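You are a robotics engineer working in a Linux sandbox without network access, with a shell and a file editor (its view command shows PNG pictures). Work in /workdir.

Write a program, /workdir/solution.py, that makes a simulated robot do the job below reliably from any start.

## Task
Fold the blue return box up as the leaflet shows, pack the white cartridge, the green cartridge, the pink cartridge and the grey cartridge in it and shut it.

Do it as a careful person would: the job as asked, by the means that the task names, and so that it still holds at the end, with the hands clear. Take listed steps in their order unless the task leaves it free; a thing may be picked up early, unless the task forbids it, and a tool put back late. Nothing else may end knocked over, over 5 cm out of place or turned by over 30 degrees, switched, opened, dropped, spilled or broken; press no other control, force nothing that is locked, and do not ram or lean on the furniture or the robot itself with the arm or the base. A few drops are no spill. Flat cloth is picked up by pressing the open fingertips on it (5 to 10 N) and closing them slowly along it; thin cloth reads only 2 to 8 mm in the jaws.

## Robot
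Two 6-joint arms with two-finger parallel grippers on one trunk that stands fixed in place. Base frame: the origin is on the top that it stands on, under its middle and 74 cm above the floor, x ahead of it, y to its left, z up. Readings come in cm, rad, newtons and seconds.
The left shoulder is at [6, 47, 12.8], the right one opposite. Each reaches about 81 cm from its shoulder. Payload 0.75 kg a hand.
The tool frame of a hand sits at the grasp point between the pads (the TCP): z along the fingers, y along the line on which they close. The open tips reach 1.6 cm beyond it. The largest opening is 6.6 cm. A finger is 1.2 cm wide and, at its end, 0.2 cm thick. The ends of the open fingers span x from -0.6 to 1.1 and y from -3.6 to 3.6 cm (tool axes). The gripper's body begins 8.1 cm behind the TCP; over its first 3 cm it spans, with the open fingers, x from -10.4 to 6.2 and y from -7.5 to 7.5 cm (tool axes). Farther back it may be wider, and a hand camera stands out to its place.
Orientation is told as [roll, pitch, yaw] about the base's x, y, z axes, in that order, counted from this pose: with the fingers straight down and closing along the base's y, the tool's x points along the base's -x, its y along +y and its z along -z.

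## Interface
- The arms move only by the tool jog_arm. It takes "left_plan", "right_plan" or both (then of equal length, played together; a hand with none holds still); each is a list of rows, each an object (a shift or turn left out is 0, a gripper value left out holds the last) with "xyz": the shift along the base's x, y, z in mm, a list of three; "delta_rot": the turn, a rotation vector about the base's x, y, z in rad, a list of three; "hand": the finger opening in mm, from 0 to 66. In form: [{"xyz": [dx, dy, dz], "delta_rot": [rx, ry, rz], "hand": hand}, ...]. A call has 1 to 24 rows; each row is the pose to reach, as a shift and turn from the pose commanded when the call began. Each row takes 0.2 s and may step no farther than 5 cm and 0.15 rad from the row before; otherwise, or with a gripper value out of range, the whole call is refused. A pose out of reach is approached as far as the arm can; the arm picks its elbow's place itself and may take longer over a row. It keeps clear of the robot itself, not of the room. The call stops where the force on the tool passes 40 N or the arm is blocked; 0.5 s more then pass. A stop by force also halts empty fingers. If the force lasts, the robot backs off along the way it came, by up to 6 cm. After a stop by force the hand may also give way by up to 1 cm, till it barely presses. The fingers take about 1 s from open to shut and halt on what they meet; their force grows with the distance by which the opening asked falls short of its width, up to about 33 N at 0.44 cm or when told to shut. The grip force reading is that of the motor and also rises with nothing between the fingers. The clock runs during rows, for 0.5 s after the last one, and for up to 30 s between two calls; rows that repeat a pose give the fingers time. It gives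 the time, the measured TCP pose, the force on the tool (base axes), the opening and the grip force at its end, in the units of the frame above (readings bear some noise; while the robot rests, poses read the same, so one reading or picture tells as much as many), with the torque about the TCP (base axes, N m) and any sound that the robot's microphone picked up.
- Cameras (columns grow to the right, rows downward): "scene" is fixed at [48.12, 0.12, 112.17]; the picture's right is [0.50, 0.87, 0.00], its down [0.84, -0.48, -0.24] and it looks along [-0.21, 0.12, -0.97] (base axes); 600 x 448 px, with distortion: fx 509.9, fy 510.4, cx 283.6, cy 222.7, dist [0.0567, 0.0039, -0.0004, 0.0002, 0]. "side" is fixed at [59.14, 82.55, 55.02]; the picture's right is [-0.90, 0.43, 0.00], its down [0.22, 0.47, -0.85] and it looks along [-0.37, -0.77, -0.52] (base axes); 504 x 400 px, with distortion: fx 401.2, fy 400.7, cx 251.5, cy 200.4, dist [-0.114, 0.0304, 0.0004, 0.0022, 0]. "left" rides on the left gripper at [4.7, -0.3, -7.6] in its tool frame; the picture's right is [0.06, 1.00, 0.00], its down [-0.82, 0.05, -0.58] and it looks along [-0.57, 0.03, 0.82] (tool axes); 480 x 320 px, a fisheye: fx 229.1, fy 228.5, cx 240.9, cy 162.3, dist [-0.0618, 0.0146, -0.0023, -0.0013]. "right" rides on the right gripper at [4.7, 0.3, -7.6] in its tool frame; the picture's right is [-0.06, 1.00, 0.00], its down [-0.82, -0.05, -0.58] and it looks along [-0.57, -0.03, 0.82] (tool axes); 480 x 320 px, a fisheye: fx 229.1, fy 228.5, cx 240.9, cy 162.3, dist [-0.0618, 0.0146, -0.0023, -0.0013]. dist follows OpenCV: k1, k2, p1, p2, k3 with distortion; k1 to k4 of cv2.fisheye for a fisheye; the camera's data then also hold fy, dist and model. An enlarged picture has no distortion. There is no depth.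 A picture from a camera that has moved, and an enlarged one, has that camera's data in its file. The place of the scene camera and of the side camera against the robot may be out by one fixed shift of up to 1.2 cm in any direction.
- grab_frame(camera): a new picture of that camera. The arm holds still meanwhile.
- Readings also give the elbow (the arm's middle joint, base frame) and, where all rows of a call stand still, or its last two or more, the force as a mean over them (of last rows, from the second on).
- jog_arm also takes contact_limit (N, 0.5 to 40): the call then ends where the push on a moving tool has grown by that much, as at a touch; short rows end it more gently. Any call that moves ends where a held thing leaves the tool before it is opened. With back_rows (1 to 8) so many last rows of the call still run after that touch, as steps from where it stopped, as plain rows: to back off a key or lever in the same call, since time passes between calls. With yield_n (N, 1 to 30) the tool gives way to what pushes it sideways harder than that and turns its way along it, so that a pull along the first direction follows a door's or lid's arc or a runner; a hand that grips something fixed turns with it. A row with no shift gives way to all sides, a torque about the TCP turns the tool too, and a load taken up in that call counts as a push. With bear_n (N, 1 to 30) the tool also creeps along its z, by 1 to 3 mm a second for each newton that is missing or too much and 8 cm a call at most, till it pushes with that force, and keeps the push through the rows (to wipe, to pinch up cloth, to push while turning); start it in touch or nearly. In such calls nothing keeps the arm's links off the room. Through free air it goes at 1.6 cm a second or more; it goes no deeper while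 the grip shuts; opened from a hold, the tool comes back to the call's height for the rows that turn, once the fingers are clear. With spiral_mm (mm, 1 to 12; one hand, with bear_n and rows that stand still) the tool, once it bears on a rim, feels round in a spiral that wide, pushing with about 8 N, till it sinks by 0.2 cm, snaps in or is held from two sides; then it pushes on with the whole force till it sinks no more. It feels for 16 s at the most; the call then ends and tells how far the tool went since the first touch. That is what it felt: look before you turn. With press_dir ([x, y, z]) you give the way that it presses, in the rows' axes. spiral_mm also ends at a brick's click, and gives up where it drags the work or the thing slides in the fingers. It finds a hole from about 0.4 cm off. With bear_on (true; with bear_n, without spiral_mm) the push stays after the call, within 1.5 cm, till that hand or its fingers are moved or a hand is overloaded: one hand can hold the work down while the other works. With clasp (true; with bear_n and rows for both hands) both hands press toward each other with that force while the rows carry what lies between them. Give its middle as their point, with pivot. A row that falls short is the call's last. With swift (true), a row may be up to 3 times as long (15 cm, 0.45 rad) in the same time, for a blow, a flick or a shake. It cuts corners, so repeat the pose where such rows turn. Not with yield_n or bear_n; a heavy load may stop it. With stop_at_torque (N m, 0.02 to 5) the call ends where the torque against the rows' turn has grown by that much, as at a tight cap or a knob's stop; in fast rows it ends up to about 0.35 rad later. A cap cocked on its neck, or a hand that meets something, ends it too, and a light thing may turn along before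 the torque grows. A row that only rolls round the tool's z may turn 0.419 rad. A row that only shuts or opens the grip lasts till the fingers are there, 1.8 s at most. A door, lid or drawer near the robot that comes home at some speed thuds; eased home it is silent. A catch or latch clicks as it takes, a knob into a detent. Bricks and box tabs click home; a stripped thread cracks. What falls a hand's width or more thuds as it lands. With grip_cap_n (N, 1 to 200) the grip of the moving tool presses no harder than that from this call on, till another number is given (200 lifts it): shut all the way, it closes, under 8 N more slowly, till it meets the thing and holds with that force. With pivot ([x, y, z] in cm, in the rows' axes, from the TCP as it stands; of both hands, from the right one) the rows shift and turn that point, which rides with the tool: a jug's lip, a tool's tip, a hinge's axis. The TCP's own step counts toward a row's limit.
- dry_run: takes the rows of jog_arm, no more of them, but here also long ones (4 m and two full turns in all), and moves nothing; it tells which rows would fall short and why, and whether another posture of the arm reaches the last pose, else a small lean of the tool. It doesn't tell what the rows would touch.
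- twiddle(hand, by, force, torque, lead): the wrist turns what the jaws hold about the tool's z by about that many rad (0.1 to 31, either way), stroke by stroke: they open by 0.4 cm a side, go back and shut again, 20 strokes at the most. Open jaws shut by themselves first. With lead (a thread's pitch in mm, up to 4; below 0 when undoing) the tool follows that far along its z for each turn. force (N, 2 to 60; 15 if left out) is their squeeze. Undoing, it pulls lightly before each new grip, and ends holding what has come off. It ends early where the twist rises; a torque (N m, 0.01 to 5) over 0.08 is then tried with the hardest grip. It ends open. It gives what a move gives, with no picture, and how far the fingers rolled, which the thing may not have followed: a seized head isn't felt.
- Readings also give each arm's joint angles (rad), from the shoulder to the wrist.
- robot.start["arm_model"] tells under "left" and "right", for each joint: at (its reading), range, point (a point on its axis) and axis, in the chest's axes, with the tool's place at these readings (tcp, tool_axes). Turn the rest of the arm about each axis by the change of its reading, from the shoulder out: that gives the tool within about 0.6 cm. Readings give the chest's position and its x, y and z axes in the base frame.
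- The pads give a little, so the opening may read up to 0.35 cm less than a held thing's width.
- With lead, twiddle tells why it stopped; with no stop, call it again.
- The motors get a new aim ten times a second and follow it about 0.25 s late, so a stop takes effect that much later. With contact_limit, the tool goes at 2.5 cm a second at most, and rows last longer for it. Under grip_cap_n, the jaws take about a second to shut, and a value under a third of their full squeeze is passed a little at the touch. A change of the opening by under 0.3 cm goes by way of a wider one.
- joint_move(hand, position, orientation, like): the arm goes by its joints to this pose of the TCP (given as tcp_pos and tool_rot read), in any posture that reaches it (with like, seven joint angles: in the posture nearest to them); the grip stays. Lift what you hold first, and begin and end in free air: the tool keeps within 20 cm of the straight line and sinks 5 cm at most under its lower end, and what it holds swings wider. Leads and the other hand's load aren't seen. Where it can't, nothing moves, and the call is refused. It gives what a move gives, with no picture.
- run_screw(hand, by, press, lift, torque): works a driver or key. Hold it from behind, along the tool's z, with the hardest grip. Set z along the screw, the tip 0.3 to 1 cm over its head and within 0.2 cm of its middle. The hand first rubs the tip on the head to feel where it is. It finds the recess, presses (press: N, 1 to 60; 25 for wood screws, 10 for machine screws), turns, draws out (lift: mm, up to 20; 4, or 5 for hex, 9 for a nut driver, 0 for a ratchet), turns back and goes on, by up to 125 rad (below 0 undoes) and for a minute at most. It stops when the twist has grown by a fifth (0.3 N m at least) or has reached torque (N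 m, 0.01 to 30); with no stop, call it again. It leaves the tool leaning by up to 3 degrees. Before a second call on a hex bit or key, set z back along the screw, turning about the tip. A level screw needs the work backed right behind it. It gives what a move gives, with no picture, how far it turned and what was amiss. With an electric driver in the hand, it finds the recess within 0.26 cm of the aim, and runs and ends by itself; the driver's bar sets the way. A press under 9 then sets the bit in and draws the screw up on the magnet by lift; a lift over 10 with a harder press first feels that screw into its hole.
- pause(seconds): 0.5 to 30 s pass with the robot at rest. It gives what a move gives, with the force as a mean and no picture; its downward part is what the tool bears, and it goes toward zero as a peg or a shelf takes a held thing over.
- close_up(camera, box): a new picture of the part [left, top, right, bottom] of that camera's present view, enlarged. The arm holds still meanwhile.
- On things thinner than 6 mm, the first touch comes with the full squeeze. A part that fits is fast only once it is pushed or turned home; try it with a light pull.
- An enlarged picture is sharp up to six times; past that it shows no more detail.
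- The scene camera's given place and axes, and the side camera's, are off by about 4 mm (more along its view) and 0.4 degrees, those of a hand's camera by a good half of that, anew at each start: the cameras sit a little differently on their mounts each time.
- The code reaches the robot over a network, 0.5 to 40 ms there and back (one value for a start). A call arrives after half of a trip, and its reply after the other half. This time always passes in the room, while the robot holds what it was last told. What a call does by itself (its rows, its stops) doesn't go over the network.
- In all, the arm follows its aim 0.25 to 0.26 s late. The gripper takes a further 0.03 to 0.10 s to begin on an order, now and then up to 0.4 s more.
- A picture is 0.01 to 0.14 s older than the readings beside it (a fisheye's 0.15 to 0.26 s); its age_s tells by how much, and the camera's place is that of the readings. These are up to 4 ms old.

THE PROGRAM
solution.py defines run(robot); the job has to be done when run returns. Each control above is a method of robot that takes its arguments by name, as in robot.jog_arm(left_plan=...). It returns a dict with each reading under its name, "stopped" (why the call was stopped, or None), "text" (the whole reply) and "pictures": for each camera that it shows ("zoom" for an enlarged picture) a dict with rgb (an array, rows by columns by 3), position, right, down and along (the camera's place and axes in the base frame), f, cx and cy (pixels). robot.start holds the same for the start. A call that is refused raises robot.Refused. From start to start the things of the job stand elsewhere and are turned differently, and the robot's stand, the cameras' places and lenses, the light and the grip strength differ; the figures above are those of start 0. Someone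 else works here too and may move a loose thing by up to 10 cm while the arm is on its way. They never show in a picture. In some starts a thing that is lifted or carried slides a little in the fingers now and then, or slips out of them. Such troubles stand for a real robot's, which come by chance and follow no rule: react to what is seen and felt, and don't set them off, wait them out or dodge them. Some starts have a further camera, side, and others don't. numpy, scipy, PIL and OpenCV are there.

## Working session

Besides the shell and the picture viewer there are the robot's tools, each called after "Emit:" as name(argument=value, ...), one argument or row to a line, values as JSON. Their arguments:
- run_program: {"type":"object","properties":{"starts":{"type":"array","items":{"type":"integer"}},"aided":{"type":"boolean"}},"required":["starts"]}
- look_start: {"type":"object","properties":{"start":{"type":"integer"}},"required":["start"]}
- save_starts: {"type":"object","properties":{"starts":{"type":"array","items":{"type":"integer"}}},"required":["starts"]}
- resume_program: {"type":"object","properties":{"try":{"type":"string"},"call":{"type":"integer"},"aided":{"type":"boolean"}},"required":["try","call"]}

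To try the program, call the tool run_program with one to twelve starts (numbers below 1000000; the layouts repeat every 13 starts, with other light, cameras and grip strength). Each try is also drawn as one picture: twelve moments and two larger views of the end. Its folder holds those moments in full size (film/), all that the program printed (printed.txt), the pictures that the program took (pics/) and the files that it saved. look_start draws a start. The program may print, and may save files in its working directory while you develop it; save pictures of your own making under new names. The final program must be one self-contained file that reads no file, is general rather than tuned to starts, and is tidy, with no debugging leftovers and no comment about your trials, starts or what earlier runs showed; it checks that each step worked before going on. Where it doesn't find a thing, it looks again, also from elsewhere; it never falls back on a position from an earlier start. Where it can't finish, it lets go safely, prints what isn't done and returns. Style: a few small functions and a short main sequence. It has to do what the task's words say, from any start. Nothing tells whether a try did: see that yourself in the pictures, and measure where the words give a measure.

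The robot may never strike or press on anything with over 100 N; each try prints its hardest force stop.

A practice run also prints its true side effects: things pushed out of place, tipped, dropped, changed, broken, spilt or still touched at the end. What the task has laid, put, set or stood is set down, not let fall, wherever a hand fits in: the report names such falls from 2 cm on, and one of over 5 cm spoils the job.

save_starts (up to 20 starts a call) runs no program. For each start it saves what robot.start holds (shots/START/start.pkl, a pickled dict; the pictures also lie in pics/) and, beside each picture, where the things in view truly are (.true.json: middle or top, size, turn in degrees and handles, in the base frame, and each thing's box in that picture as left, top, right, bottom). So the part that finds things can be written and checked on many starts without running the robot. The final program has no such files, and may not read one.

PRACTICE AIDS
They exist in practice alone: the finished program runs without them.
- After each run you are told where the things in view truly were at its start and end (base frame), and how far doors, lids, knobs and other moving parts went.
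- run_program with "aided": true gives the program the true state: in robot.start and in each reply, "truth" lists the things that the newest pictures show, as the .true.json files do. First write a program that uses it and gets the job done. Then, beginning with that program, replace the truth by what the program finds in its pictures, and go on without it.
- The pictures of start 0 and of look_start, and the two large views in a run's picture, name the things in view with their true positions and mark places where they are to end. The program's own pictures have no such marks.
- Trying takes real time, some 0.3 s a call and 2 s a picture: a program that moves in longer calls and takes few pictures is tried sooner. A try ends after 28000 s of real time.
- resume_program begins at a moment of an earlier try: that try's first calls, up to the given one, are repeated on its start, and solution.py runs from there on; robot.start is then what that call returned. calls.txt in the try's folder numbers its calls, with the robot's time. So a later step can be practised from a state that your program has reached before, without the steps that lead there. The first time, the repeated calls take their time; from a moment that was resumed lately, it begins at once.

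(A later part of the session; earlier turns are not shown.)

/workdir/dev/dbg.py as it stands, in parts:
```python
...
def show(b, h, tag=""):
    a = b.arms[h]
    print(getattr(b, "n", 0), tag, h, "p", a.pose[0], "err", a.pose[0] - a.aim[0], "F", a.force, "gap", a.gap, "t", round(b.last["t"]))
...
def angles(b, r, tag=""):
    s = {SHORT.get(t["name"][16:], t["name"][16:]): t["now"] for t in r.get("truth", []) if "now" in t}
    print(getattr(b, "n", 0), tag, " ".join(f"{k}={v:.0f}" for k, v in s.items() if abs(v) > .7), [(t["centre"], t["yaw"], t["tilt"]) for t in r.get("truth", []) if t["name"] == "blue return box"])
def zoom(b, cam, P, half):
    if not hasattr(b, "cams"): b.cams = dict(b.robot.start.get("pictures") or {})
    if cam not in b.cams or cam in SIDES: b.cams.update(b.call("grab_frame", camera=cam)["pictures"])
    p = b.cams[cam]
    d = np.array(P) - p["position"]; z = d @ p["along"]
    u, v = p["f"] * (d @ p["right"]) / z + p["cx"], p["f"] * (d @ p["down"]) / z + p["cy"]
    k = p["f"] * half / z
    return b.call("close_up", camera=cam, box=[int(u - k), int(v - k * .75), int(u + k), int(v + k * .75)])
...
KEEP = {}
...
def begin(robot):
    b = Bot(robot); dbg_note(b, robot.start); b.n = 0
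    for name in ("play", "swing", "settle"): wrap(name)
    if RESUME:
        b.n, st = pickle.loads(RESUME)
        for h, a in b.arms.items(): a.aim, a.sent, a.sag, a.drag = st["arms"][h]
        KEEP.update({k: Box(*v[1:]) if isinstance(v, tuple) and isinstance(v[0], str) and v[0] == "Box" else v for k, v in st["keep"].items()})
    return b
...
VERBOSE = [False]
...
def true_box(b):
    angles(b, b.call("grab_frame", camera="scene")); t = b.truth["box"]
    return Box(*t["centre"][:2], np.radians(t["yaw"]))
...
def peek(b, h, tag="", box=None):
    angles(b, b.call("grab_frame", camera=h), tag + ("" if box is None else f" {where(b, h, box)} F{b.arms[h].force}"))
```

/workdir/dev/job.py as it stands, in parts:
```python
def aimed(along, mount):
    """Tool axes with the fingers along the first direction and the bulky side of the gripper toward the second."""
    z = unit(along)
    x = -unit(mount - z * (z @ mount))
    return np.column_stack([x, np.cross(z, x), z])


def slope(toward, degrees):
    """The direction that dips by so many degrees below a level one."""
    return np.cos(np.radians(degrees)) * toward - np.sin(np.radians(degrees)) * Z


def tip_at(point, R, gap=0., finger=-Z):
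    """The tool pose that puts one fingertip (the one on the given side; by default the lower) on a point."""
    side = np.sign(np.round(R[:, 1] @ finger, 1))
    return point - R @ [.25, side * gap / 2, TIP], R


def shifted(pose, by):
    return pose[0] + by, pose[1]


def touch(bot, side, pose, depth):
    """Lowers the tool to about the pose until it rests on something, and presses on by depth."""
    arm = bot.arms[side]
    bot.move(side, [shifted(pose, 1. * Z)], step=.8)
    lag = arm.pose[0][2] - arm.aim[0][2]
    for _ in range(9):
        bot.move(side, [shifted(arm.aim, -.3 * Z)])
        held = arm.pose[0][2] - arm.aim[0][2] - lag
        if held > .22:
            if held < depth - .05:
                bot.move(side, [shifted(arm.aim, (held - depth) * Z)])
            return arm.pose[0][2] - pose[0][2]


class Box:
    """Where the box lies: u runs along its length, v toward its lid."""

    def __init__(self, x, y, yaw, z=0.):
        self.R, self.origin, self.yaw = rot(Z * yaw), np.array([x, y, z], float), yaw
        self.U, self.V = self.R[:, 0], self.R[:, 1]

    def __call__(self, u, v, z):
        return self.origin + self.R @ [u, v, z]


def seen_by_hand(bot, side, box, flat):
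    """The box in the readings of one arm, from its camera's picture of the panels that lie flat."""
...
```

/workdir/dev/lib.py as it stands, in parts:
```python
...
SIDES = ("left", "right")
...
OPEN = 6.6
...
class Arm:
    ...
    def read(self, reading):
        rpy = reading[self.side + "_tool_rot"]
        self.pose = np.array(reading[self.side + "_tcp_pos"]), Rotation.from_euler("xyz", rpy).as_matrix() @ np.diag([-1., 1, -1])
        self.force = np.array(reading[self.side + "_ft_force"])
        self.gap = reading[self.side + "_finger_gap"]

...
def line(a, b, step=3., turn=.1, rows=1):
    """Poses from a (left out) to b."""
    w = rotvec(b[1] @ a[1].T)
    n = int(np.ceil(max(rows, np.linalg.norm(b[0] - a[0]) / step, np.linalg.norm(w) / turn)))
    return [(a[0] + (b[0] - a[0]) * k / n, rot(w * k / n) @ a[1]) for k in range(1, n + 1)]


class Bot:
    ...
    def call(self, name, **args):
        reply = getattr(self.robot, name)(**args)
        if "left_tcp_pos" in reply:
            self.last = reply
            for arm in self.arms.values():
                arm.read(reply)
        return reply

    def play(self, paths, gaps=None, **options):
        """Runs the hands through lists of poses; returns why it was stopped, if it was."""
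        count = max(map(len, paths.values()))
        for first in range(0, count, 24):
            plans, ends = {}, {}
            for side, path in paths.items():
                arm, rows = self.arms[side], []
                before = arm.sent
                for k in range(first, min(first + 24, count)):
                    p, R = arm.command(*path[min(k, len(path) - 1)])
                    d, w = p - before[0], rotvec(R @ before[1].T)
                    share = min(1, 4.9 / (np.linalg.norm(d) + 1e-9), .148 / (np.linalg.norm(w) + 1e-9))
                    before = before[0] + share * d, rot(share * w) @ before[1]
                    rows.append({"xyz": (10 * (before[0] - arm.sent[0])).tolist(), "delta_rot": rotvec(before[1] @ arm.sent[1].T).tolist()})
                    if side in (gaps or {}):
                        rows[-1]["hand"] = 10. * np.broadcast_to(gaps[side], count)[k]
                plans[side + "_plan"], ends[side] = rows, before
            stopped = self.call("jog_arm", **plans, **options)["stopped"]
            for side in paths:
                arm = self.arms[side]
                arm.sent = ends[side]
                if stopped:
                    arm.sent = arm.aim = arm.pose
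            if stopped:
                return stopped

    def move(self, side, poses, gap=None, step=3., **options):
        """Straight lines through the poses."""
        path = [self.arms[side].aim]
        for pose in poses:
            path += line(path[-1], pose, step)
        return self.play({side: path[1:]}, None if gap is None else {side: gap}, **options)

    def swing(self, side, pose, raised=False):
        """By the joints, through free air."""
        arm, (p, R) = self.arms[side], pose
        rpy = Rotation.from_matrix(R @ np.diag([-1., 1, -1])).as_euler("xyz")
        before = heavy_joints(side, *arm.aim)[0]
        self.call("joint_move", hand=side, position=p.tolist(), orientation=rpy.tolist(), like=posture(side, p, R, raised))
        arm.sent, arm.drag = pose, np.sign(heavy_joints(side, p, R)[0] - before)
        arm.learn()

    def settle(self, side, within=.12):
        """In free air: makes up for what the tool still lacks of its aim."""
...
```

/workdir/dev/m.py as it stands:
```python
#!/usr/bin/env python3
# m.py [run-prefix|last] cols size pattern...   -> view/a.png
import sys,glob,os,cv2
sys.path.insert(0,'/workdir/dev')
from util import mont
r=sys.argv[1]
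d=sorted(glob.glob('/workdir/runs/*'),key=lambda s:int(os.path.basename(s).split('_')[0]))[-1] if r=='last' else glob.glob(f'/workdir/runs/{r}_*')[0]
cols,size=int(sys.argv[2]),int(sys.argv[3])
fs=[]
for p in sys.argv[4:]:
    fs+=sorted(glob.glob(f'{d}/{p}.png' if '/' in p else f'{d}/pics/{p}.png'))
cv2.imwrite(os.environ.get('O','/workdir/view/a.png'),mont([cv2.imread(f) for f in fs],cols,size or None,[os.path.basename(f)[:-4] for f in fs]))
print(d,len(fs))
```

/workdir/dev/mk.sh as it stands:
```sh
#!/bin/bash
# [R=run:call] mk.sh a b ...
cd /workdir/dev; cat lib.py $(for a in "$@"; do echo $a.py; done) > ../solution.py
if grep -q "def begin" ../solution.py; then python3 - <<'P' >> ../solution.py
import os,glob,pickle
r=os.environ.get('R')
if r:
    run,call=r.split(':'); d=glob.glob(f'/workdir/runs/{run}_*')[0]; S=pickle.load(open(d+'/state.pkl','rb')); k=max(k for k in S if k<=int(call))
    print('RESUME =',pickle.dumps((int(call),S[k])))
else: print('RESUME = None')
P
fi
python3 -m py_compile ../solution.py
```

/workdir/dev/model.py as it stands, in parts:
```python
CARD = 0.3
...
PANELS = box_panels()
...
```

View /workdir/view/a.png

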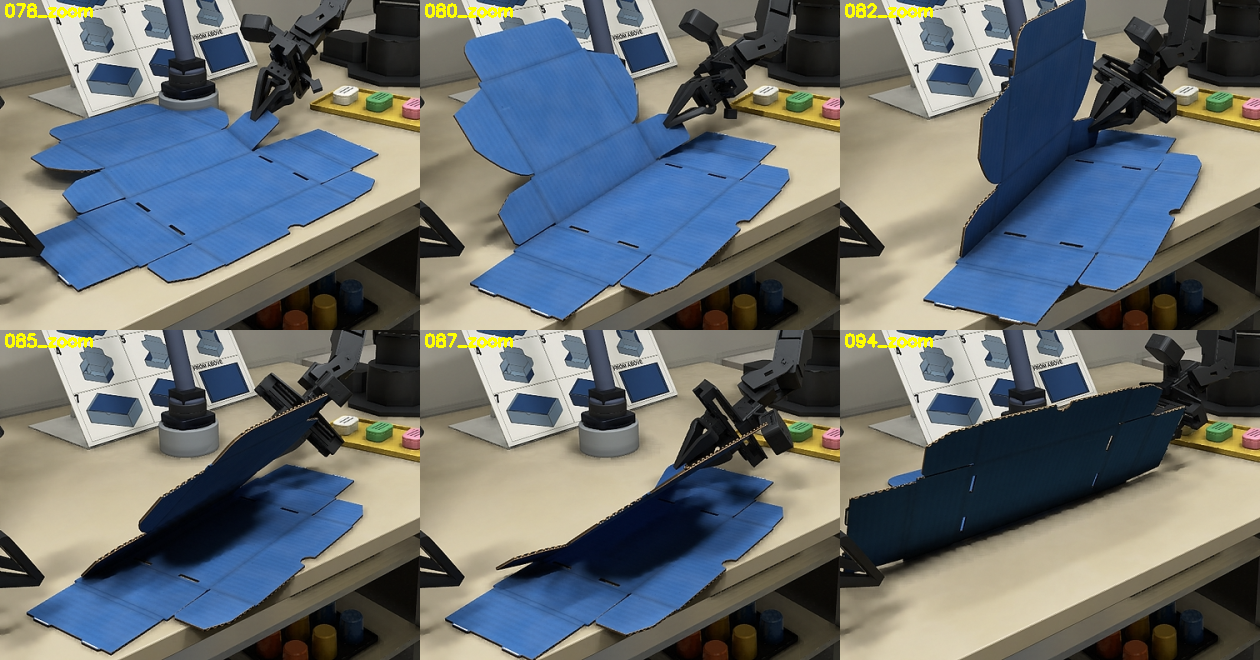

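```bash
cd /workdir/dev
python3 - <<'P'
import re
s=open('lib.py').read()
s=s.replace('''            stopped = self.call("jog_arm", **plans, **options)["stopped"]
''','''            reply = self.call("jog_arm", **plans, **options)
            stopped = reply["stopped"] or ("out of reach" if "out of reach" in reply["text"] else None)
''')
open('lib.py','w').write(s)
s=open('job.py').read()
a=s.index('def touch('); b=s.index('class Box')
s=s[:a]+'''def touch(bot, poses, depth):
    """Lowers the hands to about their poses until each rests on something, and presses on by depth."""
    bot.glide({side: [shifted(pose, 1. * Z)] for side, pose in poses.items()}, step=.8)
    arms = {side: bot.arms[side] for side in poses}
    lag = {side: arm.pose[0][2] - arm.aim[0][2] for side, arm in arms.items()}
    held = dict.fromkeys(poses, 0.)
    for _ in range(9):
        free = [side for side in poses if held[side] < .22]
        if not free:
            break
        bot.glide({side: [shifted(arms[side].aim, -.3 * Z)] for side in free})
        held.update({side: arms[side].pose[0][2] - arms[side].aim[0][2] - lag[side] for side in free})
    light = [side for side in poses if held[side] < depth - .05]
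    if light:
        bot.glide({side: [shifted(arms[side].aim, (held[side] - depth) * Z)] for side in light})


'''+s[b:]
open('job.py','w').write(s)
s=open('lib.py').read()
a=s.index('    def move('); b=s.index('    def swing(')
s=s[:a]+'''    def glide(self, poses, gaps=None, step=3., **options):
        """Straight lines through each hand's poses, the hands keeping pace."""
        paths = {side: [self.arms[side].aim] for side in poses}
        for goals in zip(*poses.values()):
            rows = max(len(line(path[-1], goal, step)) for path, goal in zip(paths.values(), goals))
            for path, goal in zip(paths.values(), goals):
                path += line(path[-1], goal, step, rows=rows)
        return self.play({side: path[1:] for side, path in paths.items()}, gaps, **options)

    def move(self, side, poses, gap=None, step=3., **options):
        return self.glide({side: poses}, None if gap is None else {side: gap}, step, **options)

'''+s[b:]
open('lib.py','w').write(s)
P
cat > steps.py <<'E'


HOME = Box(27, -16, np.pi / 2)
L, Rt = SIDES


def square_up(bot, box):
    """Both hands press on the ends of the blank and slide it to its working place; the right one stays on it."""
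    at = {L: (15, 0), Rt: (-21, 0)}
    axes = {L: aimed(slope(-Y, 72), X), Rt: aimed(slope(Y, 80), -Y + .3 * X)}
    over = lambda place, z: {side: tip_at(place(*at[side], z), axes[side]) for side in SIDES}
    for side, pose in over(box, 14).items():
        bot.swing(side, pose)
    bot.glide({side: [pose] for side, pose in over(box, 3).items()}, {L: 0, Rt: 0})
    for side in SIDES:
        bot.settle(side, .2)
    touch(bot, over(box, CARD), .6)
    start = {side: bot.arms[side].aim for side in SIDES}
    paths = {side: [] for side in SIDES}
    for share in np.linspace(0, 1, 21)[1:]:
        place = Box(*(box.origin + share**.7 * (HOME.origin - box.origin))[:2], box.yaw + share * (HOME.yaw - box.yaw))
        for side in SIDES:
            paths[side].append(shifted(start[side], place(*at[side], 0) - box(*at[side], 0)))
    bot.play(paths)
    bot.move(L, [shifted(bot.arms[L].aim, 3 * Z), shifted(bot.arms[L].aim, 12 * Z + 5 * Y)], gap=OPEN)


def pry(bot, side, edge, inward, R):
    """Bends a flat flap up: a fingertip on the table is pushed against its edge and raised."""
    arm = bot.arms[side]
    touch(bot, {side: tip_at(edge - .8 * inward + .25 * Z, R, OPEN)}, .35)
    bot.move(side, [shifted(arm.aim, 1.2 * inward)], step=.3)
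    bot.play({side: [arm.aim] * 6}, {side: np.linspace(5.5, .3, 6)})
    bot.move(side, [shifted(arm.aim, 1.5 * inward + 2.2 * Z)], step=.4)


def ear_grip(box, wall, angle, fixed=None):
    """The tool pose that holds a wall's left ear, with the wall folded so far; the grip turns on the ear unless fixed."""
    t, dip = np.radians(angle), np.radians(40)
    bend = np.arctan(np.tan(dip) * np.cos(t))
    skew = np.arcsin(np.sin(dip) * np.sin(t if fixed is None else np.radians(fixed)))
    out = np.cos(t) * wall * box.V + np.sin(t) * Z
    ear = np.cos(bend) * box.U + np.sin(bend) * (np.cos(t) * Z - np.sin(t) * wall * box.V)
    return box(10.47, wall * 6.65, .15) + 3.8 * out + 2.8 * ear, aimed(-np.cos(skew) * ear - np.sin(skew) * out, out)
E
cat >> dbg.py <<'E'
def hand_box(b, side, measure=None):
    t = true_box(b)
    if measure is not None: KEEP["off" + side] = seen_by_hand(b, side, t, measure).origin - t.origin
    o = t.origin + KEEP.get("off" + side, np.zeros(3))
    return Box(o[0], o[1], t.yaw, o[2])
def shot(b, box, tag="", half=26, cam="side"):
    angles(b, zoom(b, cam, box(0, 0, 5), half), tag)
E
cat > e17.py <<'E'
def wall_up(b, wall):
    arm = b.arms[L]; box = hand_box(b, L); U, V = box.U, box.V
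    R = aimed(slope(-U, 33), wall * V); v = wall * 9.4
    b.swing(L, tip_at(box(19, v, 12), R, OPEN), True)
    b.move(L, [tip_at(box(18, v, 3), R, OPEN)], gap=OPEN); b.settle(L)
    box = hand_box(b, L, PANELS if wall > 0 else None)
    pry(b, L, box(16.83, v, 0), -U, R); peek(b, L, "pried", box)
    b.move(L, [shifted(arm.aim, 5 * U + .5 * Z)], step=1)
    box = hand_box(b, L); U, V = box.U, box.V
    G = ear_grip(box, wall, 0); R = G[1]; tip = G[0] + 1.6 * R[:, 2]
    T = lambda du, z, g: tip_at(tip * [1, 1, 0] + du * U + (z + box.origin[2]) * Z, R, g)
    b.move(L, [T(7, .9, 4)], gap=4); b.settle(L); peek(b, L, "pre", box)
    b.move(L, [T(.6, .8, 4)], step=.8); peek(b, L, "in", box)
    b.play({L: line(arm.aim, G, rows=6) + [G]}, {L: np.r_[np.linspace(3.4, .45, 6), .45]}); peek(b, L, "slot", box); print(arm.gap)
    VERBOSE[0] = True
    for a in (0, 40, 80):
        b.play({L: [ear_grip(box, wall, t) for t in range(a + 5, a + 41, 5)]}); shot(b, box, f"{a + 40} gap {arm.gap}")
    b.play({L: [arm.aim] * 3}, {L: 0})
    for a in (120, 150):
        b.play({L: [ear_grip(box, wall, t, 120) for t in range(a + 5, a + 31, 5)]}); shot(b, box, f"{a + 30} gap {arm.gap}")
    b.play({L: [ear_grip(box, wall, t, 120) for t in range(175, 149, -5)] + [ear_grip(box, wall, t) for t in range(145, 89, -5)]}, {L: [0] * 5 + [1.2] * 13}); peek(b, L, "back", box)
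    b.play({L: [arm.aim] * 3}, {L: 3})
    b.move(L, [shifted(arm.aim, 7 * U + 3 * Z)]); shot(b, box)
    VERBOSE[0] = False
def run(robot):
    b = begin(robot)
    square_up(b, true_box(b)); show(b, Rt)
    wall_up(b, 1)
E
./mk.sh model job steps dbg e17
```

```text
(no output)
```

Emit:
run_program(
  starts=[0],
  aided=true,
)

```text
start 0: the program ran to its end; ended at 66 s after 61 calls; force stops 1, the hardest at 48 N; side effects: none; picture: runs/025_start0/film.png
truly, at the start (base frame, cm): blue return box middle [26.3, -10.1, 0.2], turned 69.0 degrees; white cartridge middle [33.4, 44.7, 1.5], turned 168.0 degrees; blue return box inside top [26.0, -9.9, 0.3], turned 69.0 degrees; green cartridge middle [31.7, 38.2, 1.5], turned 162.0 degrees; pink cartridge middle [30.0, 31.8, 1.5], turned 168.0 degrees; grey cartridge middle [28.3, 25.3, 1.5], turned 162.0 degrees; blue return box left front ear middle [30.5, -26.1, 0.2], turned to -0.0 degrees (shut 90.0, open 0.0); small filter tray middle [30.8, 35.0, 0.6], turned 165.0 degrees; blue return box left inner wall middle [18.9, -29.6, 0.2], turned to 0.0 degrees (shut 90.0, open 0.0); blue return box left wall top middle [20.1, -26.4, 0.2], turned to 0.0 degrees (shut 90.0, open 0.0); blue return box left outer wall middle [21.3, -23.2, 0.2], turned to 0.0 degrees (shut 90.0, open 0.0); blue return box front wall middle [35.5, -13.6, 0.2], turned to 0.0 degrees (shut 90.0, open 0.0); blue return box left back ear middle [12.5, -19.2, 0.2], turned to 0.0 degrees (shut 90.0, open 0.0); blue return box right inner wall middle [33.8, 9.5, 0.2], turned to 0.0 degrees (shut 90.0, open 0.0)
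truly, at the end (base frame, cm): blue return box middle [25.9, -12.3, 0.2], turned 71.0 degrees; white cartridge middle [33.4, 44.7, 1.5], turned 168.0 degrees; blue return box inside top [25.5, -12.1, 0.3], turned 71.0 degrees; green cartridge middle [31.7, 38.2, 1.5], turned 162.0 degrees; pink cartridge middle [30.0, 31.8, 1.5], turned 168.0 degrees; grey cartridge middle [28.3, 25.3, 1.5], turned 162.0 degrees; blue return box right inner wall middle [32.8, 7.5, 0.2], turned to 0.0 degrees (shut 90.0, open 0.0); blue return box left front ear middle [30.6, -28.2, 0.2], turned to 0.0 degrees (shut 90.0, open 0.0); blue return box right wall top middle [31.6, 4.3, 0.2], turned to -0.0 degrees (shut 90.0, open 0.0); blue return box left inner wall middle [19.1, -32.0, 0.2], turned to 0.1 degrees (shut 90.0, open 0.0); blue return box right back ear middle [21.2, 3.7, 0.2], turned to -0.0 degrees (shut 90.0, open 0.0); blue return box left wall top middle [20.2, -28.8, 0.2], turned to -0.0 degrees (shut 90.0, open 0.0); blue return box right outer wall middle [30.5, 1.0, 0.2], turned to 0.0 degrees (shut 90.0, open 0.0); blue return box left outer wall middle [21.3, -25.5, 0.2], turned to 0.0 degrees (shut 90.0, open 0.0); blue return box right lid wing middle [11.3, 5.6, 0.2], turned to 0.0 degrees (shut 90.0, open 0.0); blue return box right front ear middle [39.5, -2.7, 0.2], turned to 0.0 degrees (shut 90.0, open 0.0)
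truly, parts that move: blue return box left front ear turns from 90 (shut) to 0 (open) degrees: -0 at the start, -0 to -0 on the way, 0 at the end; blue return box left inner wall turns from 90 (shut) to 0 (open) degrees: 0 at the start, 0 to 0.2 on the way, 0.1 at the end; blue return box left wall top turns from 90 (shut) to 0 (open) degrees: 0 at the start, -0.2 to 0 on the way, -0 at the end; blue return box left outer wall turns from 90 (shut) to 0 (open) degrees: 0 at the start, 0 to 0 on the way, 0 at the end; blue return box front wall turns from 90 (shut) to 0 (open) degrees: 0 at the start, 0 to 0 on the way, 0 at the end; blue return box left back ear turns from 90 (shut) to 0 (open) degrees: 0 at the start, 0 to 0 on the way, 0 at the end; blue return box right inner wall turns from 90 (shut) to 0 (open) degrees: 0 at the start, 0 to 0.1 on the way, 0 at the end; blue return box right wall top turns from 90 (shut) to 0 (open) degrees: 0 at the start, 0 to 0.3 on the way, -0 at the end
1   [([26.3, -10.1, 0.2], 69.0, 0)]
STOP 12 stopped in row 1 (right hand): the force on the tool passed its limit at 48 N (the readings are from after the stop); the commanded pose is now the measured one
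14  right p [ 27.58 -36.95   2.24] err [0.33 0.3  0.15] F [-8.3 -1.  -0.2] gap 0.0 t 18
15   [([26.4, -10.2, 0.2], 69.0, 0)]
22   [([26.4, -10.2, 0.2], 69.0, 0)]
  look left [0.12 0.16 0.27] [0.22 1.55 0.11] 307
33 pried [13.17  9.66  4.43] F[-0.9  3.5 -7.4] be+=1 [([26.1, -11.1, 0.2], 70.0, 0)]
35  be+=1 [([26.1, -11.1, 0.2], 70.0, 0)]
41 pre [18.27 10.42  1.  ] F[ 1.1 -1.4  2.6] be+=1 [([26.1, -11.1, 0.2], 70.0, 0)]
43 in [11.94 10.67  0.77] F[-4.6 11.   5. ]  [([25.9, -12.2, 0.2], 71.0, 0)]
45 slot [11.5  10.28  0.72] F[-1.5 -0.9  7.1]  [([25.9, -12.2, 0.2], 71.0, 0)]
0.39
    46 l err [-0.09  0.08 -0.5 ] [ 0.4 -0.2 -0.2] drag [1.   0.17 1.  ] sag [ 0.05 -0.22  0.61] F [-4.3  3.1 -2.4]
47 40 gap 0.47  [([25.9, -12.2, 0.2], 71.0, 0)]
    48 l err [-0.09  0.06 -0.44] [0.4 0.1 0.1] drag [ 1. -1.  1.] sag [ 0.05 -0.22  0.61] F [-9.5  8.4  3.4]
49 80 gap 0.47  [([25.9, -12.2, 0.2], 71.0, 0)]
    50 l err [-0.04  0.05 -0.49] [0.3 0.2 0. ] drag [ 1. -1.  1.] sag [ 0.05 -0.22  0.61] F [-7.9  8.2  2.8]
51 120 gap 0.47  [([25.9, -12.2, 0.2], 71.0, 0)]
    52 l err [-0.01  0.04 -0.49] [0.5 0.3 0. ] drag [ 1. -1.  1.] sag [ 0.05 -0.22  0.61] F [-8.2  8.3  2. ]
    53 l err [-0.16  0.07 -0.59] [ 0.3  0.2 -0. ] drag [ 1. -1.  1.] sag [ 0.05 -0.22  0.61] F [-10.    9.9   2. ]
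54 150 gap 0.01  [([25.9, -12.2, 0.2], 71.0, 0)]
    55 l err [ 0.03 -0.11  0.87] [0.6 0.3 1.2] drag [ 1. -1.  1.] sag [ 0.05 -0.22  0.61] F [-13.3  14.7  17.2]
56 180 gap 0.01  [([25.9, -12.2, 0.2], 71.0, 0)]
    57 l err [-0.3   0.02 -0.72] [ 0.7  0.7 -0. ] drag [-1.  1. -1.] sag [ 0.05 -0.22  0.61] F [  8.  -10.7  -6.2]
58 back [12.13  6.96  2.  ] F[  8.  -10.7  -6.2]  [([25.9, -12.3, 0.2], 71.0, 0)]
    59 l err [-0.31  0.02 -0.69] [ 0.6  0.6 -0.2] drag [-1.  1. -1.] sag [ 0.05 -0.22  0.61] F [ 8.1 -9.3 -5. ]
    60 l err [ 0.06  0.03 -0.59] [ 0.3  0.5 -0. ] drag [ 1.  1. -1.] sag [ 0.05 -0.22  0.61] F [ 8.6 -8.6 -5.6]
61   [([25.9, -12.3, 0.2], 71.0, 0)]
```

```bash
cd /workdir/dev; cat > e18.py <<'E'
def run(robot):
    b = bot = begin(robot); box = true_box(b)
    at = {L: (15, 0), Rt: (-21, 0)}
    axes = {L: aimed(slope(-Y, 72), X), Rt: aimed(slope(Y, 80), -Y + .3 * X)}
    over = lambda place, z: {side: tip_at(place(*at[side], z), axes[side]) for side in SIDES}
    for side, pose in over(box, 14).items():
        bot.swing(side, pose)
    bot.glide({side: [pose] for side, pose in over(box, 3).items()}, {L: 0, Rt: 0})
    for side in SIDES:
        bot.settle(side, .2)
    bot.glide({side: [pose] for side, pose in over(box, 1).items()})
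    def sh(tag):
        for s in SIDES: show(b, s, tag)
    sh("pre")
    bot.play({s: [b.arms[s].aim] * 8 for s in SIDES}, bear_n=4, press_dir=[0, 0, -1]); sh("bear"); print(b.last["text"][:600])
    start = {side: bot.arms[side].aim for side in SIDES}
    paths = {side: [] for side in SIDES}
    for share in np.linspace(0, 1, 21)[1:]:
        place = Box(*(box.origin + share**.7 * (HOME.origin - box.origin))[:2], box.yaw + share * (HOME.yaw - box.yaw))
        for side in SIDES:
            paths[side].append(shifted(start[side], place(*at[side], 0) - box(*at[side], 0)))
    bot.play(paths, bear_n=4, press_dir=[0, 0, -1]); sh("drag"); print(b.last["text"][:600]); true_box(b)
    bot.play({Rt: [b.arms[Rt].aim] * 4}, bear_n=8, press_dir=[0, 0, -1], bear_on=True); sh("on"); print(b.last["text"][:600])
    bot.move(L, [shifted(bot.arms[L].aim, 3 * Z), shifted(bot.arms[L].aim, 12 * Z + 5 * Y)], gap=OPEN); sh("up"); true_box(b)
E
./mk.sh model job steps dbg e18
```

```text
(no output)
```

Emit:
run_program(
  starts=[0],
  aided=true,
)

```text
start 0: the program ran to its end; ended at 20 s after 15 calls; force stops 0; side effects: filter box left inner is still touched; picture: runs/026_start0/film.png
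truly, at the start (base frame, cm): blue return box middle [26.3, -10.1, 0.2], turned 69.0 degrees; white cartridge middle [33.4, 44.7, 1.5], turned 168.0 degrees; blue return box inside top [26.0, -9.9, 0.3], turned 69.0 degrees; green cartridge middle [31.7, 38.2, 1.5], turned 162.0 degrees; pink cartridge middle [30.0, 31.8, 1.5], turned 168.0 degrees; grey cartridge middle [28.3, 25.3, 1.5], turned 162.0 degrees; blue return box left front ear middle [30.5, -26.1, 0.2], turned to -0.0 degrees (shut 90.0, open 0.0); small filter tray middle [30.8, 35.0, 0.6], turned 165.0 degrees; blue return box left inner wall middle [18.9, -29.6, 0.2], turned to 0.0 degrees (shut 90.0, open 0.0); blue return box left wall top middle [20.1, -26.4, 0.2], turned to 0.0 degrees (shut 90.0, open 0.0); blue return box left outer wall middle [21.3, -23.2, 0.2], turned to 0.0 degrees (shut 90.0, open 0.0); blue return box front wall middle [35.5, -13.6, 0.2], turned to 0.0 degrees (shut 90.0, open 0.0); blue return box left back ear middle [12.5, -19.2, 0.2], turned to 0.0 degrees (shut 90.0, open 0.0); blue return box right inner wall middle [33.8, 9.5, 0.2], turned to 0.0 degrees (shut 90.0, open 0.0)
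truly, at the end (base frame, cm): blue return box middle [27.0, -15.4, 0.2], turned 86.0 degrees; white cartridge middle [33.4, 44.7, 1.5], turned 168.0 degrees; blue return box inside top [26.6, -15.4, 0.3], turned 86.0 degrees; green cartridge middle [31.7, 38.2, 1.5], turned 162.0 degrees; pink cartridge middle [30.0, 31.8, 1.5], turned 168.0 degrees; grey cartridge middle [28.3, 25.3, 1.5], turned 162.0 degrees; blue return box left inner wall middle [25.5, -36.3, 0.2], turned to 0.1 degrees (shut 90.0, open 0.0); blue return box left wall top middle [25.8, -32.9, 0.2], turned to -0.1 degrees (shut 90.0, open 0.0); blue return box left outer wall middle [26.0, -29.4, 0.2], turned to -0.0 degrees (shut 90.0, open 0.0); blue return box left front ear middle [35.7, -29.6, 0.2], turned to 0.0 degrees (shut 90.0, open 0.0); blue return box right inner wall middle [28.5, 5.4, 0.2], turned to 0.0 degrees (shut 90.0, open 0.0); blue return box right wall top middle [28.2, 2.0, 0.2], turned to 0.4 degrees (shut 90.0, open 0.0); blue return box left back ear middle [16.4, -28.2, 0.2], turned to 0.0 degrees (shut 90.0, open 0.0); blue return box right outer wall middle [28.0, -1.5, 0.2], turned to -0.0 degrees (shut 90.0, open 0.0); blue return box right back ear middle [18.3, -1.3, 0.2], turned to 0.0 degrees (shut 90.0, open 0.0); blue return box right front ear middle [37.6, -2.7, 0.2], turned to 0.1 degrees (shut 90.0, open 0.0)
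truly, parts that move: blue return box left front ear turns from 90 (shut) to 0 (open) degrees: -0 at the start, -0 to -0 on the way, 0 at the end; blue return box left inner wall turns from 90 (shut) to 0 (open) degrees: 0 at the start, 0 to 0.1 on the way, 0.1 at the end; blue return box left wall top turns from 90 (shut) to 0 (open) degrees: 0 at the start, -0.1 to 0 on the way, -0.1 at the end; blue return box left outer wall turns from 90 (shut) to 0 (open) degrees: 0 at the start, 0 to 0 on the way, -0 at the end; blue return box front wall turns from 90 (shut) to 0 (open) degrees: 0 at the start, 0 to 0 on the way, 0 at the end; blue return box left back ear turns from 90 (shut) to 0 (open) degrees: 0 at the start, 0 to 0 on the way, 0 at the end; blue return box right inner wall turns from 90 (shut) to 0 (open) degrees: 0 at the start, 0 to 0 on the way, 0 at the end; blue return box right wall top turns from 90 (shut) to 0 (open) degrees: 0 at the start, 0 to 0.4 on the way, 0.4 at the end
03] err [-0.08  0.02 -0.5 ] F [-2.  -1.7 17.1] gap 0.0 t 12
t: 11.9
left_tcp_pos: [31.82, 4.5, 1.83]
left_tool_rot: [-0.323, -0.002, 0.005]
left_ft_force: [-0.3, 0.2, 9.7]
left_mean force: [1.52, -2.32, 7.94]
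left_wrist_torque: [0.19, 0.16, -0.11]
left_finger_gap: 0.0
left_finger_force: 25.6
left_joint angles: [0.951, 0.475, 0.0, 1.658, 0.267, 0.759, 0.785]
left_elbow: [16.89, 31.4, 37.05]
right_tcp_pos: [18.77, -30.2, 2.03]
right_tool_rot: [0.054, 0.173, -1.265]
right_ft_force: [-2.0, -1.7, 17.1]
right_mean force: [0.2, 0.64, 9.16]
right_wrist_torque: [-0.3, 0.22, 0.03]
right_finger_gap: 0.0
right_finger_force: 24.3
right_joint angles: [0.801, -0.276,
11 drag left p [27.95 -0.13  1.82] err [ 0.7   0.38 -0.7 ] F [-2.8 15.9  7.8] gap 0.0 t 17
11 drag right p [ 27.04 -37.23   2.07] err [-0.03  0.28 -0.46] F [-11.3  -1.1   8.1] gap 0.0 t 17
t: 16.6
left_tcp_pos: [27.95, -0.13, 1.82]
left_tool_rot: [-0.323, -0.012, 0.016]
left_ft_force: [-2.8, 15.9, 7.8]
left_wrist_torque: [-0.06, 0.03, 0.02]
left_finger_gap: 0.0
left_finger_force: 25.2
left_joint angles: [1.084, 0.525, 0.0, 1.569, 0.195, 0.763, 0.974]
left_elbow: [15.44, 29.13, 35.8]
right_tcp_pos: [27.04, -37.23, 2.07]
right_tool_rot: [0.056, 0.175, -1.272]
right_ft_force: [-11.3, -1.1, 8.1]
right_wrist_torque: [0.03, -0.15, -0.01]
right_finger_gap: 0.0
right_finger_force: 24.0
right_joint angles: [0.283, -0.161, 0.0, 2.538, 0.267, 0.73, 1.363]
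right_elbow: [7.33, -46.48, 43.45]
12   [([27.0, -15.4, 0.2], 86.0, 0)]
13 on left p [27.92 -0.2   1.83] err [ 0.67  0.31 -0.69] F [-3.4 15.3  7.8] gap 0.0 t 18
13 on right p [ 27.12 -37.3    2.07] err [ 0.05  0.21 -0.46] F [-11.2  -0.8  12.7] gap 0.0 t 18
t: 18.0
left_tcp_pos: [27.92, -0.2, 1.83]
left_tool_rot: [-0.323, -0.012, 0.016]
left_ft_force: [-3.4, 15.3, 7.8]
left_mean force: [-3.13, 14.71, 8.19]
left_wrist_torque: [-0.18, -0.05, 0.07]
left_finger_gap: 0.0
left_finger_force: 25.6
left_joint angles: [1.086, 0.527, 0.0, 1.567, 0.195, 0.763, 0.974]
left_elbow: [15.49, 29.09, 35.9]
right_tcp_pos: [27.12, -37.3, 2.07]
right_tool_rot: [0.056, 0.175, -1.272]
right_ft_force: [-11.2, -0.8, 12.7]
right_mean force: [-12.83, -2.3, 16.76]
right_still pressing with: 8
right_wrist_torque: [-0.02, -0.18, 0.01]
right_finger_gap: 0.0
right_finger_force: 
14 up left p [27.39  4.55 13.03] err [ 0.14  0.06 -1.49] F [  7.6 -13.1  -0.1] gap 6.63 t 20
14 up right p [ 27.15 -37.28   2.08] err [ 0.08  0.23 -0.45] F [-12.   -1.   10.3] gap 0.0 t 20
15   [([27.0, -15.4, 0.2], 86.0, 0)]
```

```bash
cd /workdir/dev
python3 - <<'P'
s=open('steps.py').read()
a=s.index('    touch(bot, over(box, CARD), .6)'); b=s.index('    start = {side')
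s=s[:a]+'''    press(bot, over(box, 1), 4)
'''+s[b:]
s=s.replace('''    bot.play(paths)
''','''    bot.play(paths, bear_n=4, press_dir=DOWN)
    bot.play({Rt: [bot.arms[Rt].aim] * 3}, bear_n=6, press_dir=DOWN, bear_on=True)
''')
s=s.replace('''def square_up(''','''DOWN = [0, 0, -1]


def press(bot, poses, force, **options):
    """Takes the hands to their poses, just over something, and lets them down on it."""
    bot.glide({side: [pose] for side, pose in poses.items()})
    bot.play({side: [pose] * 7 for side, pose in poses.items()}, bear_n=force, press_dir=DOWN, **options)


def square_up(''')
s=s.replace('''    touch(bot, {side: tip_at(edge - .8 * inward + .25 * Z, R, OPEN)}, .35)
    bot.move(side, [shifted(arm.aim, 1.2 * inward)], step=.3)
''','''    press(bot, {side: tip_at(edge - .8 * inward + .9 * Z, R, OPEN)}, 2); show(bot, side, "down")
    bot.move(side, [shifted(arm.aim, 1.2 * inward)], step=.3); show(bot, side, "slid")
''')
open('steps.py','w').write(s)
P
./mk.sh model job steps dbg e17
```

```text
(no output)
```

Emit:
run_program(
  starts=[0],
  aided=true,
)

```text
start 0: the program ran to its end; ended at 62 s after 54 calls; force stops 0; side effects: filter box left inner is still touched; picture: runs/027_start0/film.png
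truly, at the start (base frame, cm): blue return box middle [26.3, -10.1, 0.2], turned 69.0 degrees; white cartridge middle [33.4, 44.7, 1.5], turned 168.0 degrees; blue return box inside top [26.0, -9.9, 0.3], turned 69.0 degrees; green cartridge middle [31.7, 38.2, 1.5], turned 162.0 degrees; pink cartridge middle [30.0, 31.8, 1.5], turned 168.0 degrees; grey cartridge middle [28.3, 25.3, 1.5], turned 162.0 degrees; blue return box left front ear middle [30.5, -26.1, 0.2], turned to -0.0 degrees (shut 90.0, open 0.0); small filter tray middle [30.8, 35.0, 0.6], turned 165.0 degrees; blue return box left inner wall middle [18.9, -29.6, 0.2], turned to 0.0 degrees (shut 90.0, open 0.0); blue return box left wall top middle [20.1, -26.4, 0.2], turned to 0.0 degrees (shut 90.0, open 0.0); blue return box left outer wall middle [21.3, -23.2, 0.2], turned to 0.0 degrees (shut 90.0, open 0.0); blue return box front wall middle [35.5, -13.6, 0.2], turned to 0.0 degrees (shut 90.0, open 0.0); blue return box left back ear middle [12.5, -19.2, 0.2], turned to 0.0 degrees (shut 90.0, open 0.0); blue return box right inner wall middle [33.8, 9.5, 0.2], turned to 0.0 degrees (shut 90.0, open 0.0)
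truly, at the end (base frame, cm): blue return box middle [27.8, -17.4, 0.2], turned 87.0 degrees; white cartridge middle [33.4, 44.7, 1.5], turned 168.0 degrees; blue return box inside top [27.4, -17.4, 0.3], turned 87.0 degrees; green cartridge middle [31.7, 38.2, 1.5], turned 162.0 degrees; pink cartridge middle [30.0, 31.8, 1.5], turned 168.0 degrees; grey cartridge middle [28.3, 25.3, 1.5], turned 162.0 degrees; blue return box left inner wall middle [26.6, -38.3, 0.2], turned to 0.4 degrees (shut 90.0, open 0.0); blue return box left wall top middle [26.8, -34.9, 0.2], turned to -0.2 degrees (shut 90.0, open 0.0); blue return box left outer wall middle [27.0, -31.4, 0.2], turned to -0.2 degrees (shut 90.0, open 0.0); blue return box right lid wing middle [20.0, -4.9, 13.0], turned to 1.4 degrees (shut 90.0, open 0.0); blue return box right back ear middle [21.2, -3.5, 3.1], turned to -6.0 degrees (shut 90.0, open 0.0); blue return box left back ear middle [19.3, -30.4, 3.1], turned to -11.7 degrees (shut 90.0, open 0.0); blue return box right wall top middle [28.8, 0.0, 0.2], turned to 0.3 degrees (shut 90.0, open 0.0); blue return box right inner wall middle [29.1, 3.5, 0.2], turned to -0.0 degrees (shut 90.0, open 0.0); blue return box left front ear middle [36.7, -31.4, 0.3], turned to 1.0 degrees (shut 90.0, open 0.0); blue return box right outer wall middle [28.6, -3.4, 0.2], turned to 0.2 degrees (shut 90.0, open 0.0)
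truly, parts that move: blue return box left front ear turns from 90 (shut) to 0 (open) degrees: -0 at the start, -0 to 1.8 on the way, 1 at the end; blue return box left inner wall turns from 90 (shut) to 0 (open) degrees: 0 at the start, 0 to 3.3 on the way, 0.4 at the end; blue return box left wall top turns from 90 (shut) to 0 (open) degrees: 0 at the start, -2.7 to 2.5 on the way, -0.2 at the end; blue return box left outer wall turns from 90 (shut) to 0 (open) degrees: 0 at the start, -2.8 to 4 on the way, -0.2 at the end; blue return box front wall turns from 90 (shut) to 0 (open) degrees: 0 at the start, 0 to 0 on the way, 0 at the end; blue return box left back ear turns from 90 (shut) to 0 (open) degrees: 0 at the start, -33.6 to 1.2 on the way, -11.7 at the end; blue return box right inner wall turns from 90 (shut) to 0 (open) degrees: 0 at the start, 0 to 0 on the way, -0 at the end; blue return box right wall top turns from 90 (shut) to 0 (open) degrees: 0 at the start, 0 to 0.3 on the way, 0.3 at the end
0, -16.6, 0.2], 88.0, 0)]
34 pre [18.37 10.55  0.93] F[  3.1 -10.6  -5.7] be+=20 [([27.0, -16.6, 0.2], 88.0, 0)]
36 in [12.1 10.5  0.7] F[-2.6 12.3  3.6] be+=31 [([27.0, -16.6, 0.2], 88.0, 0)]
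38 slot [11.66  9.99  0.6 ] F[-1.9 -1.7  3.2] be+=32 [([27.0, -16.5, 0.2], 88.0, 0)]
0.53
    39 l err [-1.07 -0.18 -0.32] [ 0.2 -2.4 -4. ] drag [1. 1. 1.] sag [ 0.23 -0.41  2.28] F [-5.8  2.6 -5.8]
40 40 gap 0.82 be+=39 o-=2 right lid wing=-1 fe-=2 B=8 be-=1 [([27.1, -16.3, 0.7], 88.0, 2)]
STOP 41 stopped in row 8 (left hand): the held thing left the tool; the commanded pose is now the measured one
    41 l err [ 0.04 -0.15  0.12] [-0.5 -1.  -1.3] drag [ 1.   -0.78  1.  ] sag [ 0.23 -0.41  2.28] F [ 1.9 -2.2  1. ]
42 80 gap 0.68 be+=20 o-=2 right lid wing=1 fe-=2 be-=1 [([27.0, -16.5, 0.5], 89.0, 2)]
    43 l err [-0.04  0.07  1.03] [ 0.8 -0.3  0.1] drag [ 1. -1.  1.] sag [ 0.23 -0.41  2.28] F [-8.3 19.3  2.2]
44 120 gap 0.57 be+=-14 t-=1 o-=2 right lid wing=1 be-=-1 fe-=2 [([27.3, -16.5, 1.1], 88.0, 4)]
    45 l err [ 0.06 -0.08  1.23] [ 0.4 -0.8 -0.1] drag [ 1. -1.  1.] sag [ 0.23 -0.41  2.28] F [-6.1 12.4  0. ]
    46 l err [0.32 0.09 1.64] [-0.2 -2.5 -1.1] drag [ 1. -1.  1.] sag [ 0.23 -0.41  2.28] F [-10.4  21.8   1.8]
47 150 gap 0.27 be+=-33 o-=4 be-=-10 [([27.8, -16.5, 1.1], 87.0, 4)]
  ! 48 left hand out of reach, approached as far as the arm can: row 6 (row 6: joint 6 at its end (1 is at the shoulder); short by 0.4 cm and 0.105 rad)
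    48 l err [1.2  0.59 2.33] [-2.  -9.  -0.3] drag [ 1. -1.  1.] sag [ 0.23 -0.41  2.28] F [-9.  24.5  7.7]
49 180 gap 0.61 be+=-29 i-=2 t-=-3 be-=-29 right lid wing=-2 [([28.6, -16.5, 1.0], 85.0, 7)]
  ! 50 left hand out of reach, approached as far as the arm can: row 1 (row 1: joint 6 at its end (1 is at the shoulder); short by 0.9 cm and 0.035 rad)
    50 l err [ 4.86 -0.4   0.32] [24.7 75.8 35.1] drag [-1.  1. -1.] sag [ 0.23 -0.41  2.28] F [-4.7 27.2 11.3]
51 back [12.29  2.73  3.16] F[-4.7 27.2 11.3] be+=-29 i-=2 t-=-3 o+=1 be-=-34 right lid wing=-2 [([28.5, -16.7, 1.0], 85.0, 7)]
  ! 52 left hand out of reach, approached as far as the arm can: row 1 (row 1: joint 6 at its end (1 is at the shoulder); short by 1.2 cm and 0.0 rad)
    52 l err [-1.72 -0.94  0.02] [0.4 3.9 0.9] drag [-1.  1. -1.] sag [ 0.23 -0.41  2.28] F [ 3.6 -3.9 -3.8]
    53 l err [ 0.33 -0.85  2.84] [-2.  -0.   0.2] drag [ 1.  1. -1.] sag [ 0.23 -0.41  2.28] F [  8.8 -10.8  -3.9]
54  right lid wing=1 be+=-6 be-=-12 fe-=1 [([27.8, -17.4, 0.2], 87.0, 0)]
```

```bash
cd /workdir; head -20 runs/027_start0/printed.txt; dev/m.py last 3 420 '*zoom*'; python3 - <<'P'
import json,glob
for f in sorted(glob.glob('/workdir/runs/027_start0/pics/*.json'))[-3:]: print(f)
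P
ls runs/027_start0
```

```text
1   [([26.3, -10.1, 0.2], 69.0, 0)]
12  right p [ 27.16 -37.2    2.08] err [ 0.09  0.31 -0.45] F [-10.2  -0.4  12.5] gap 0.0 t 18
13   [([27.0, -15.4, 0.2], 86.0, 0)]
20   [([27.1, -15.4, 0.2], 86.0, 0)]
  look left [0.1  0.16 0.27] [-0.16  1.57  0.33] 309
23 down left p [18.44  2.06  3.83] err [-0.13 -0.18 -0.44] F [-2.1  9.4  8.6] gap 6.58 t 29
24 slid left p [18.48  1.31  3.84] err [-0.01  0.26 -0.43] F [-6.1 25.2 11.8] gap 6.6 t 30
27 pried [13.11  9.82  5.16] F[-1.8  8.2 -2.6] be+=49 [([27.0, -16.8, 0.2], 88.0, 0)]
29  be+=20 [([27.0, -16.6, 0.2], 88.0, 0)]
34 pre [18.37 10.55  0.93] F[  3.1 -10.6  -5.7] be+=20 [([27.0, -16.6, 0.2], 88.0, 0)]
36 in [12.1 10.5  0.7] F[-2.6 12.3  3.6] be+=31 [([27.0, -16.6, 0.2], 88.0, 0)]
38 slot [11.66  9.99  0.6 ] F[-1.9 -1.7  3.2] be+=32 [([27.0, -16.5, 0.2], 88.0, 0)]
0.53
    39 l err [-1.07 -0.18 -0.32] [ 0.2 -2.4 -4. ] drag [1. 1. 1.] sag [ 0.23 -0.41  2.28] F [-5.8  2.6 -5.8]
40 40 gap 0.82 be+=39 o-=2 right lid wing=-1 fe-=2 B=8 be-=1 [([27.1, -16.3, 0.7], 88.0, 2)]
STOP 41 stopped in row 8 (left hand): the held thing left the tool; the commanded pose is now the measured one
    41 l err [ 0.04 -0.15  0.12] [-0.5 -1.  -1.3] drag [ 1.   -0.78  1.  ] sag [ 0.23 -0.41  2.28] F [ 1.9 -2.2  1. ]
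42 80 gap 0.68 be+=20 o-=2 right lid wing=1 fe-=2 be-=1 [([27.0, -16.5, 0.5], 89.0, 2)]
    43 l err [-0.04  0.07  1.03] [ 0.8 -0.3  0.1] drag [ 1. -1.  1.] sag [ 0.23 -0.41  2.28] F [-8.3 19.3  2.2]
44 120 gap 0.57 be+=-14 t-=1 o-=2 right lid wing=1 be-=-1 fe-=2 [([27.3, -16.5, 1.1], 88.0, 4)]
/workdir/runs/027_start0 6
/workdir/runs/027_start0/pics/057_zoom.json
/workdir/runs/027_start0/pics/060_left.json
/workdir/runs/027_start0/pics/063_zoom.json
calls.txt
film
film.png
pics
printed.txt
solution.py
state.pkl
```

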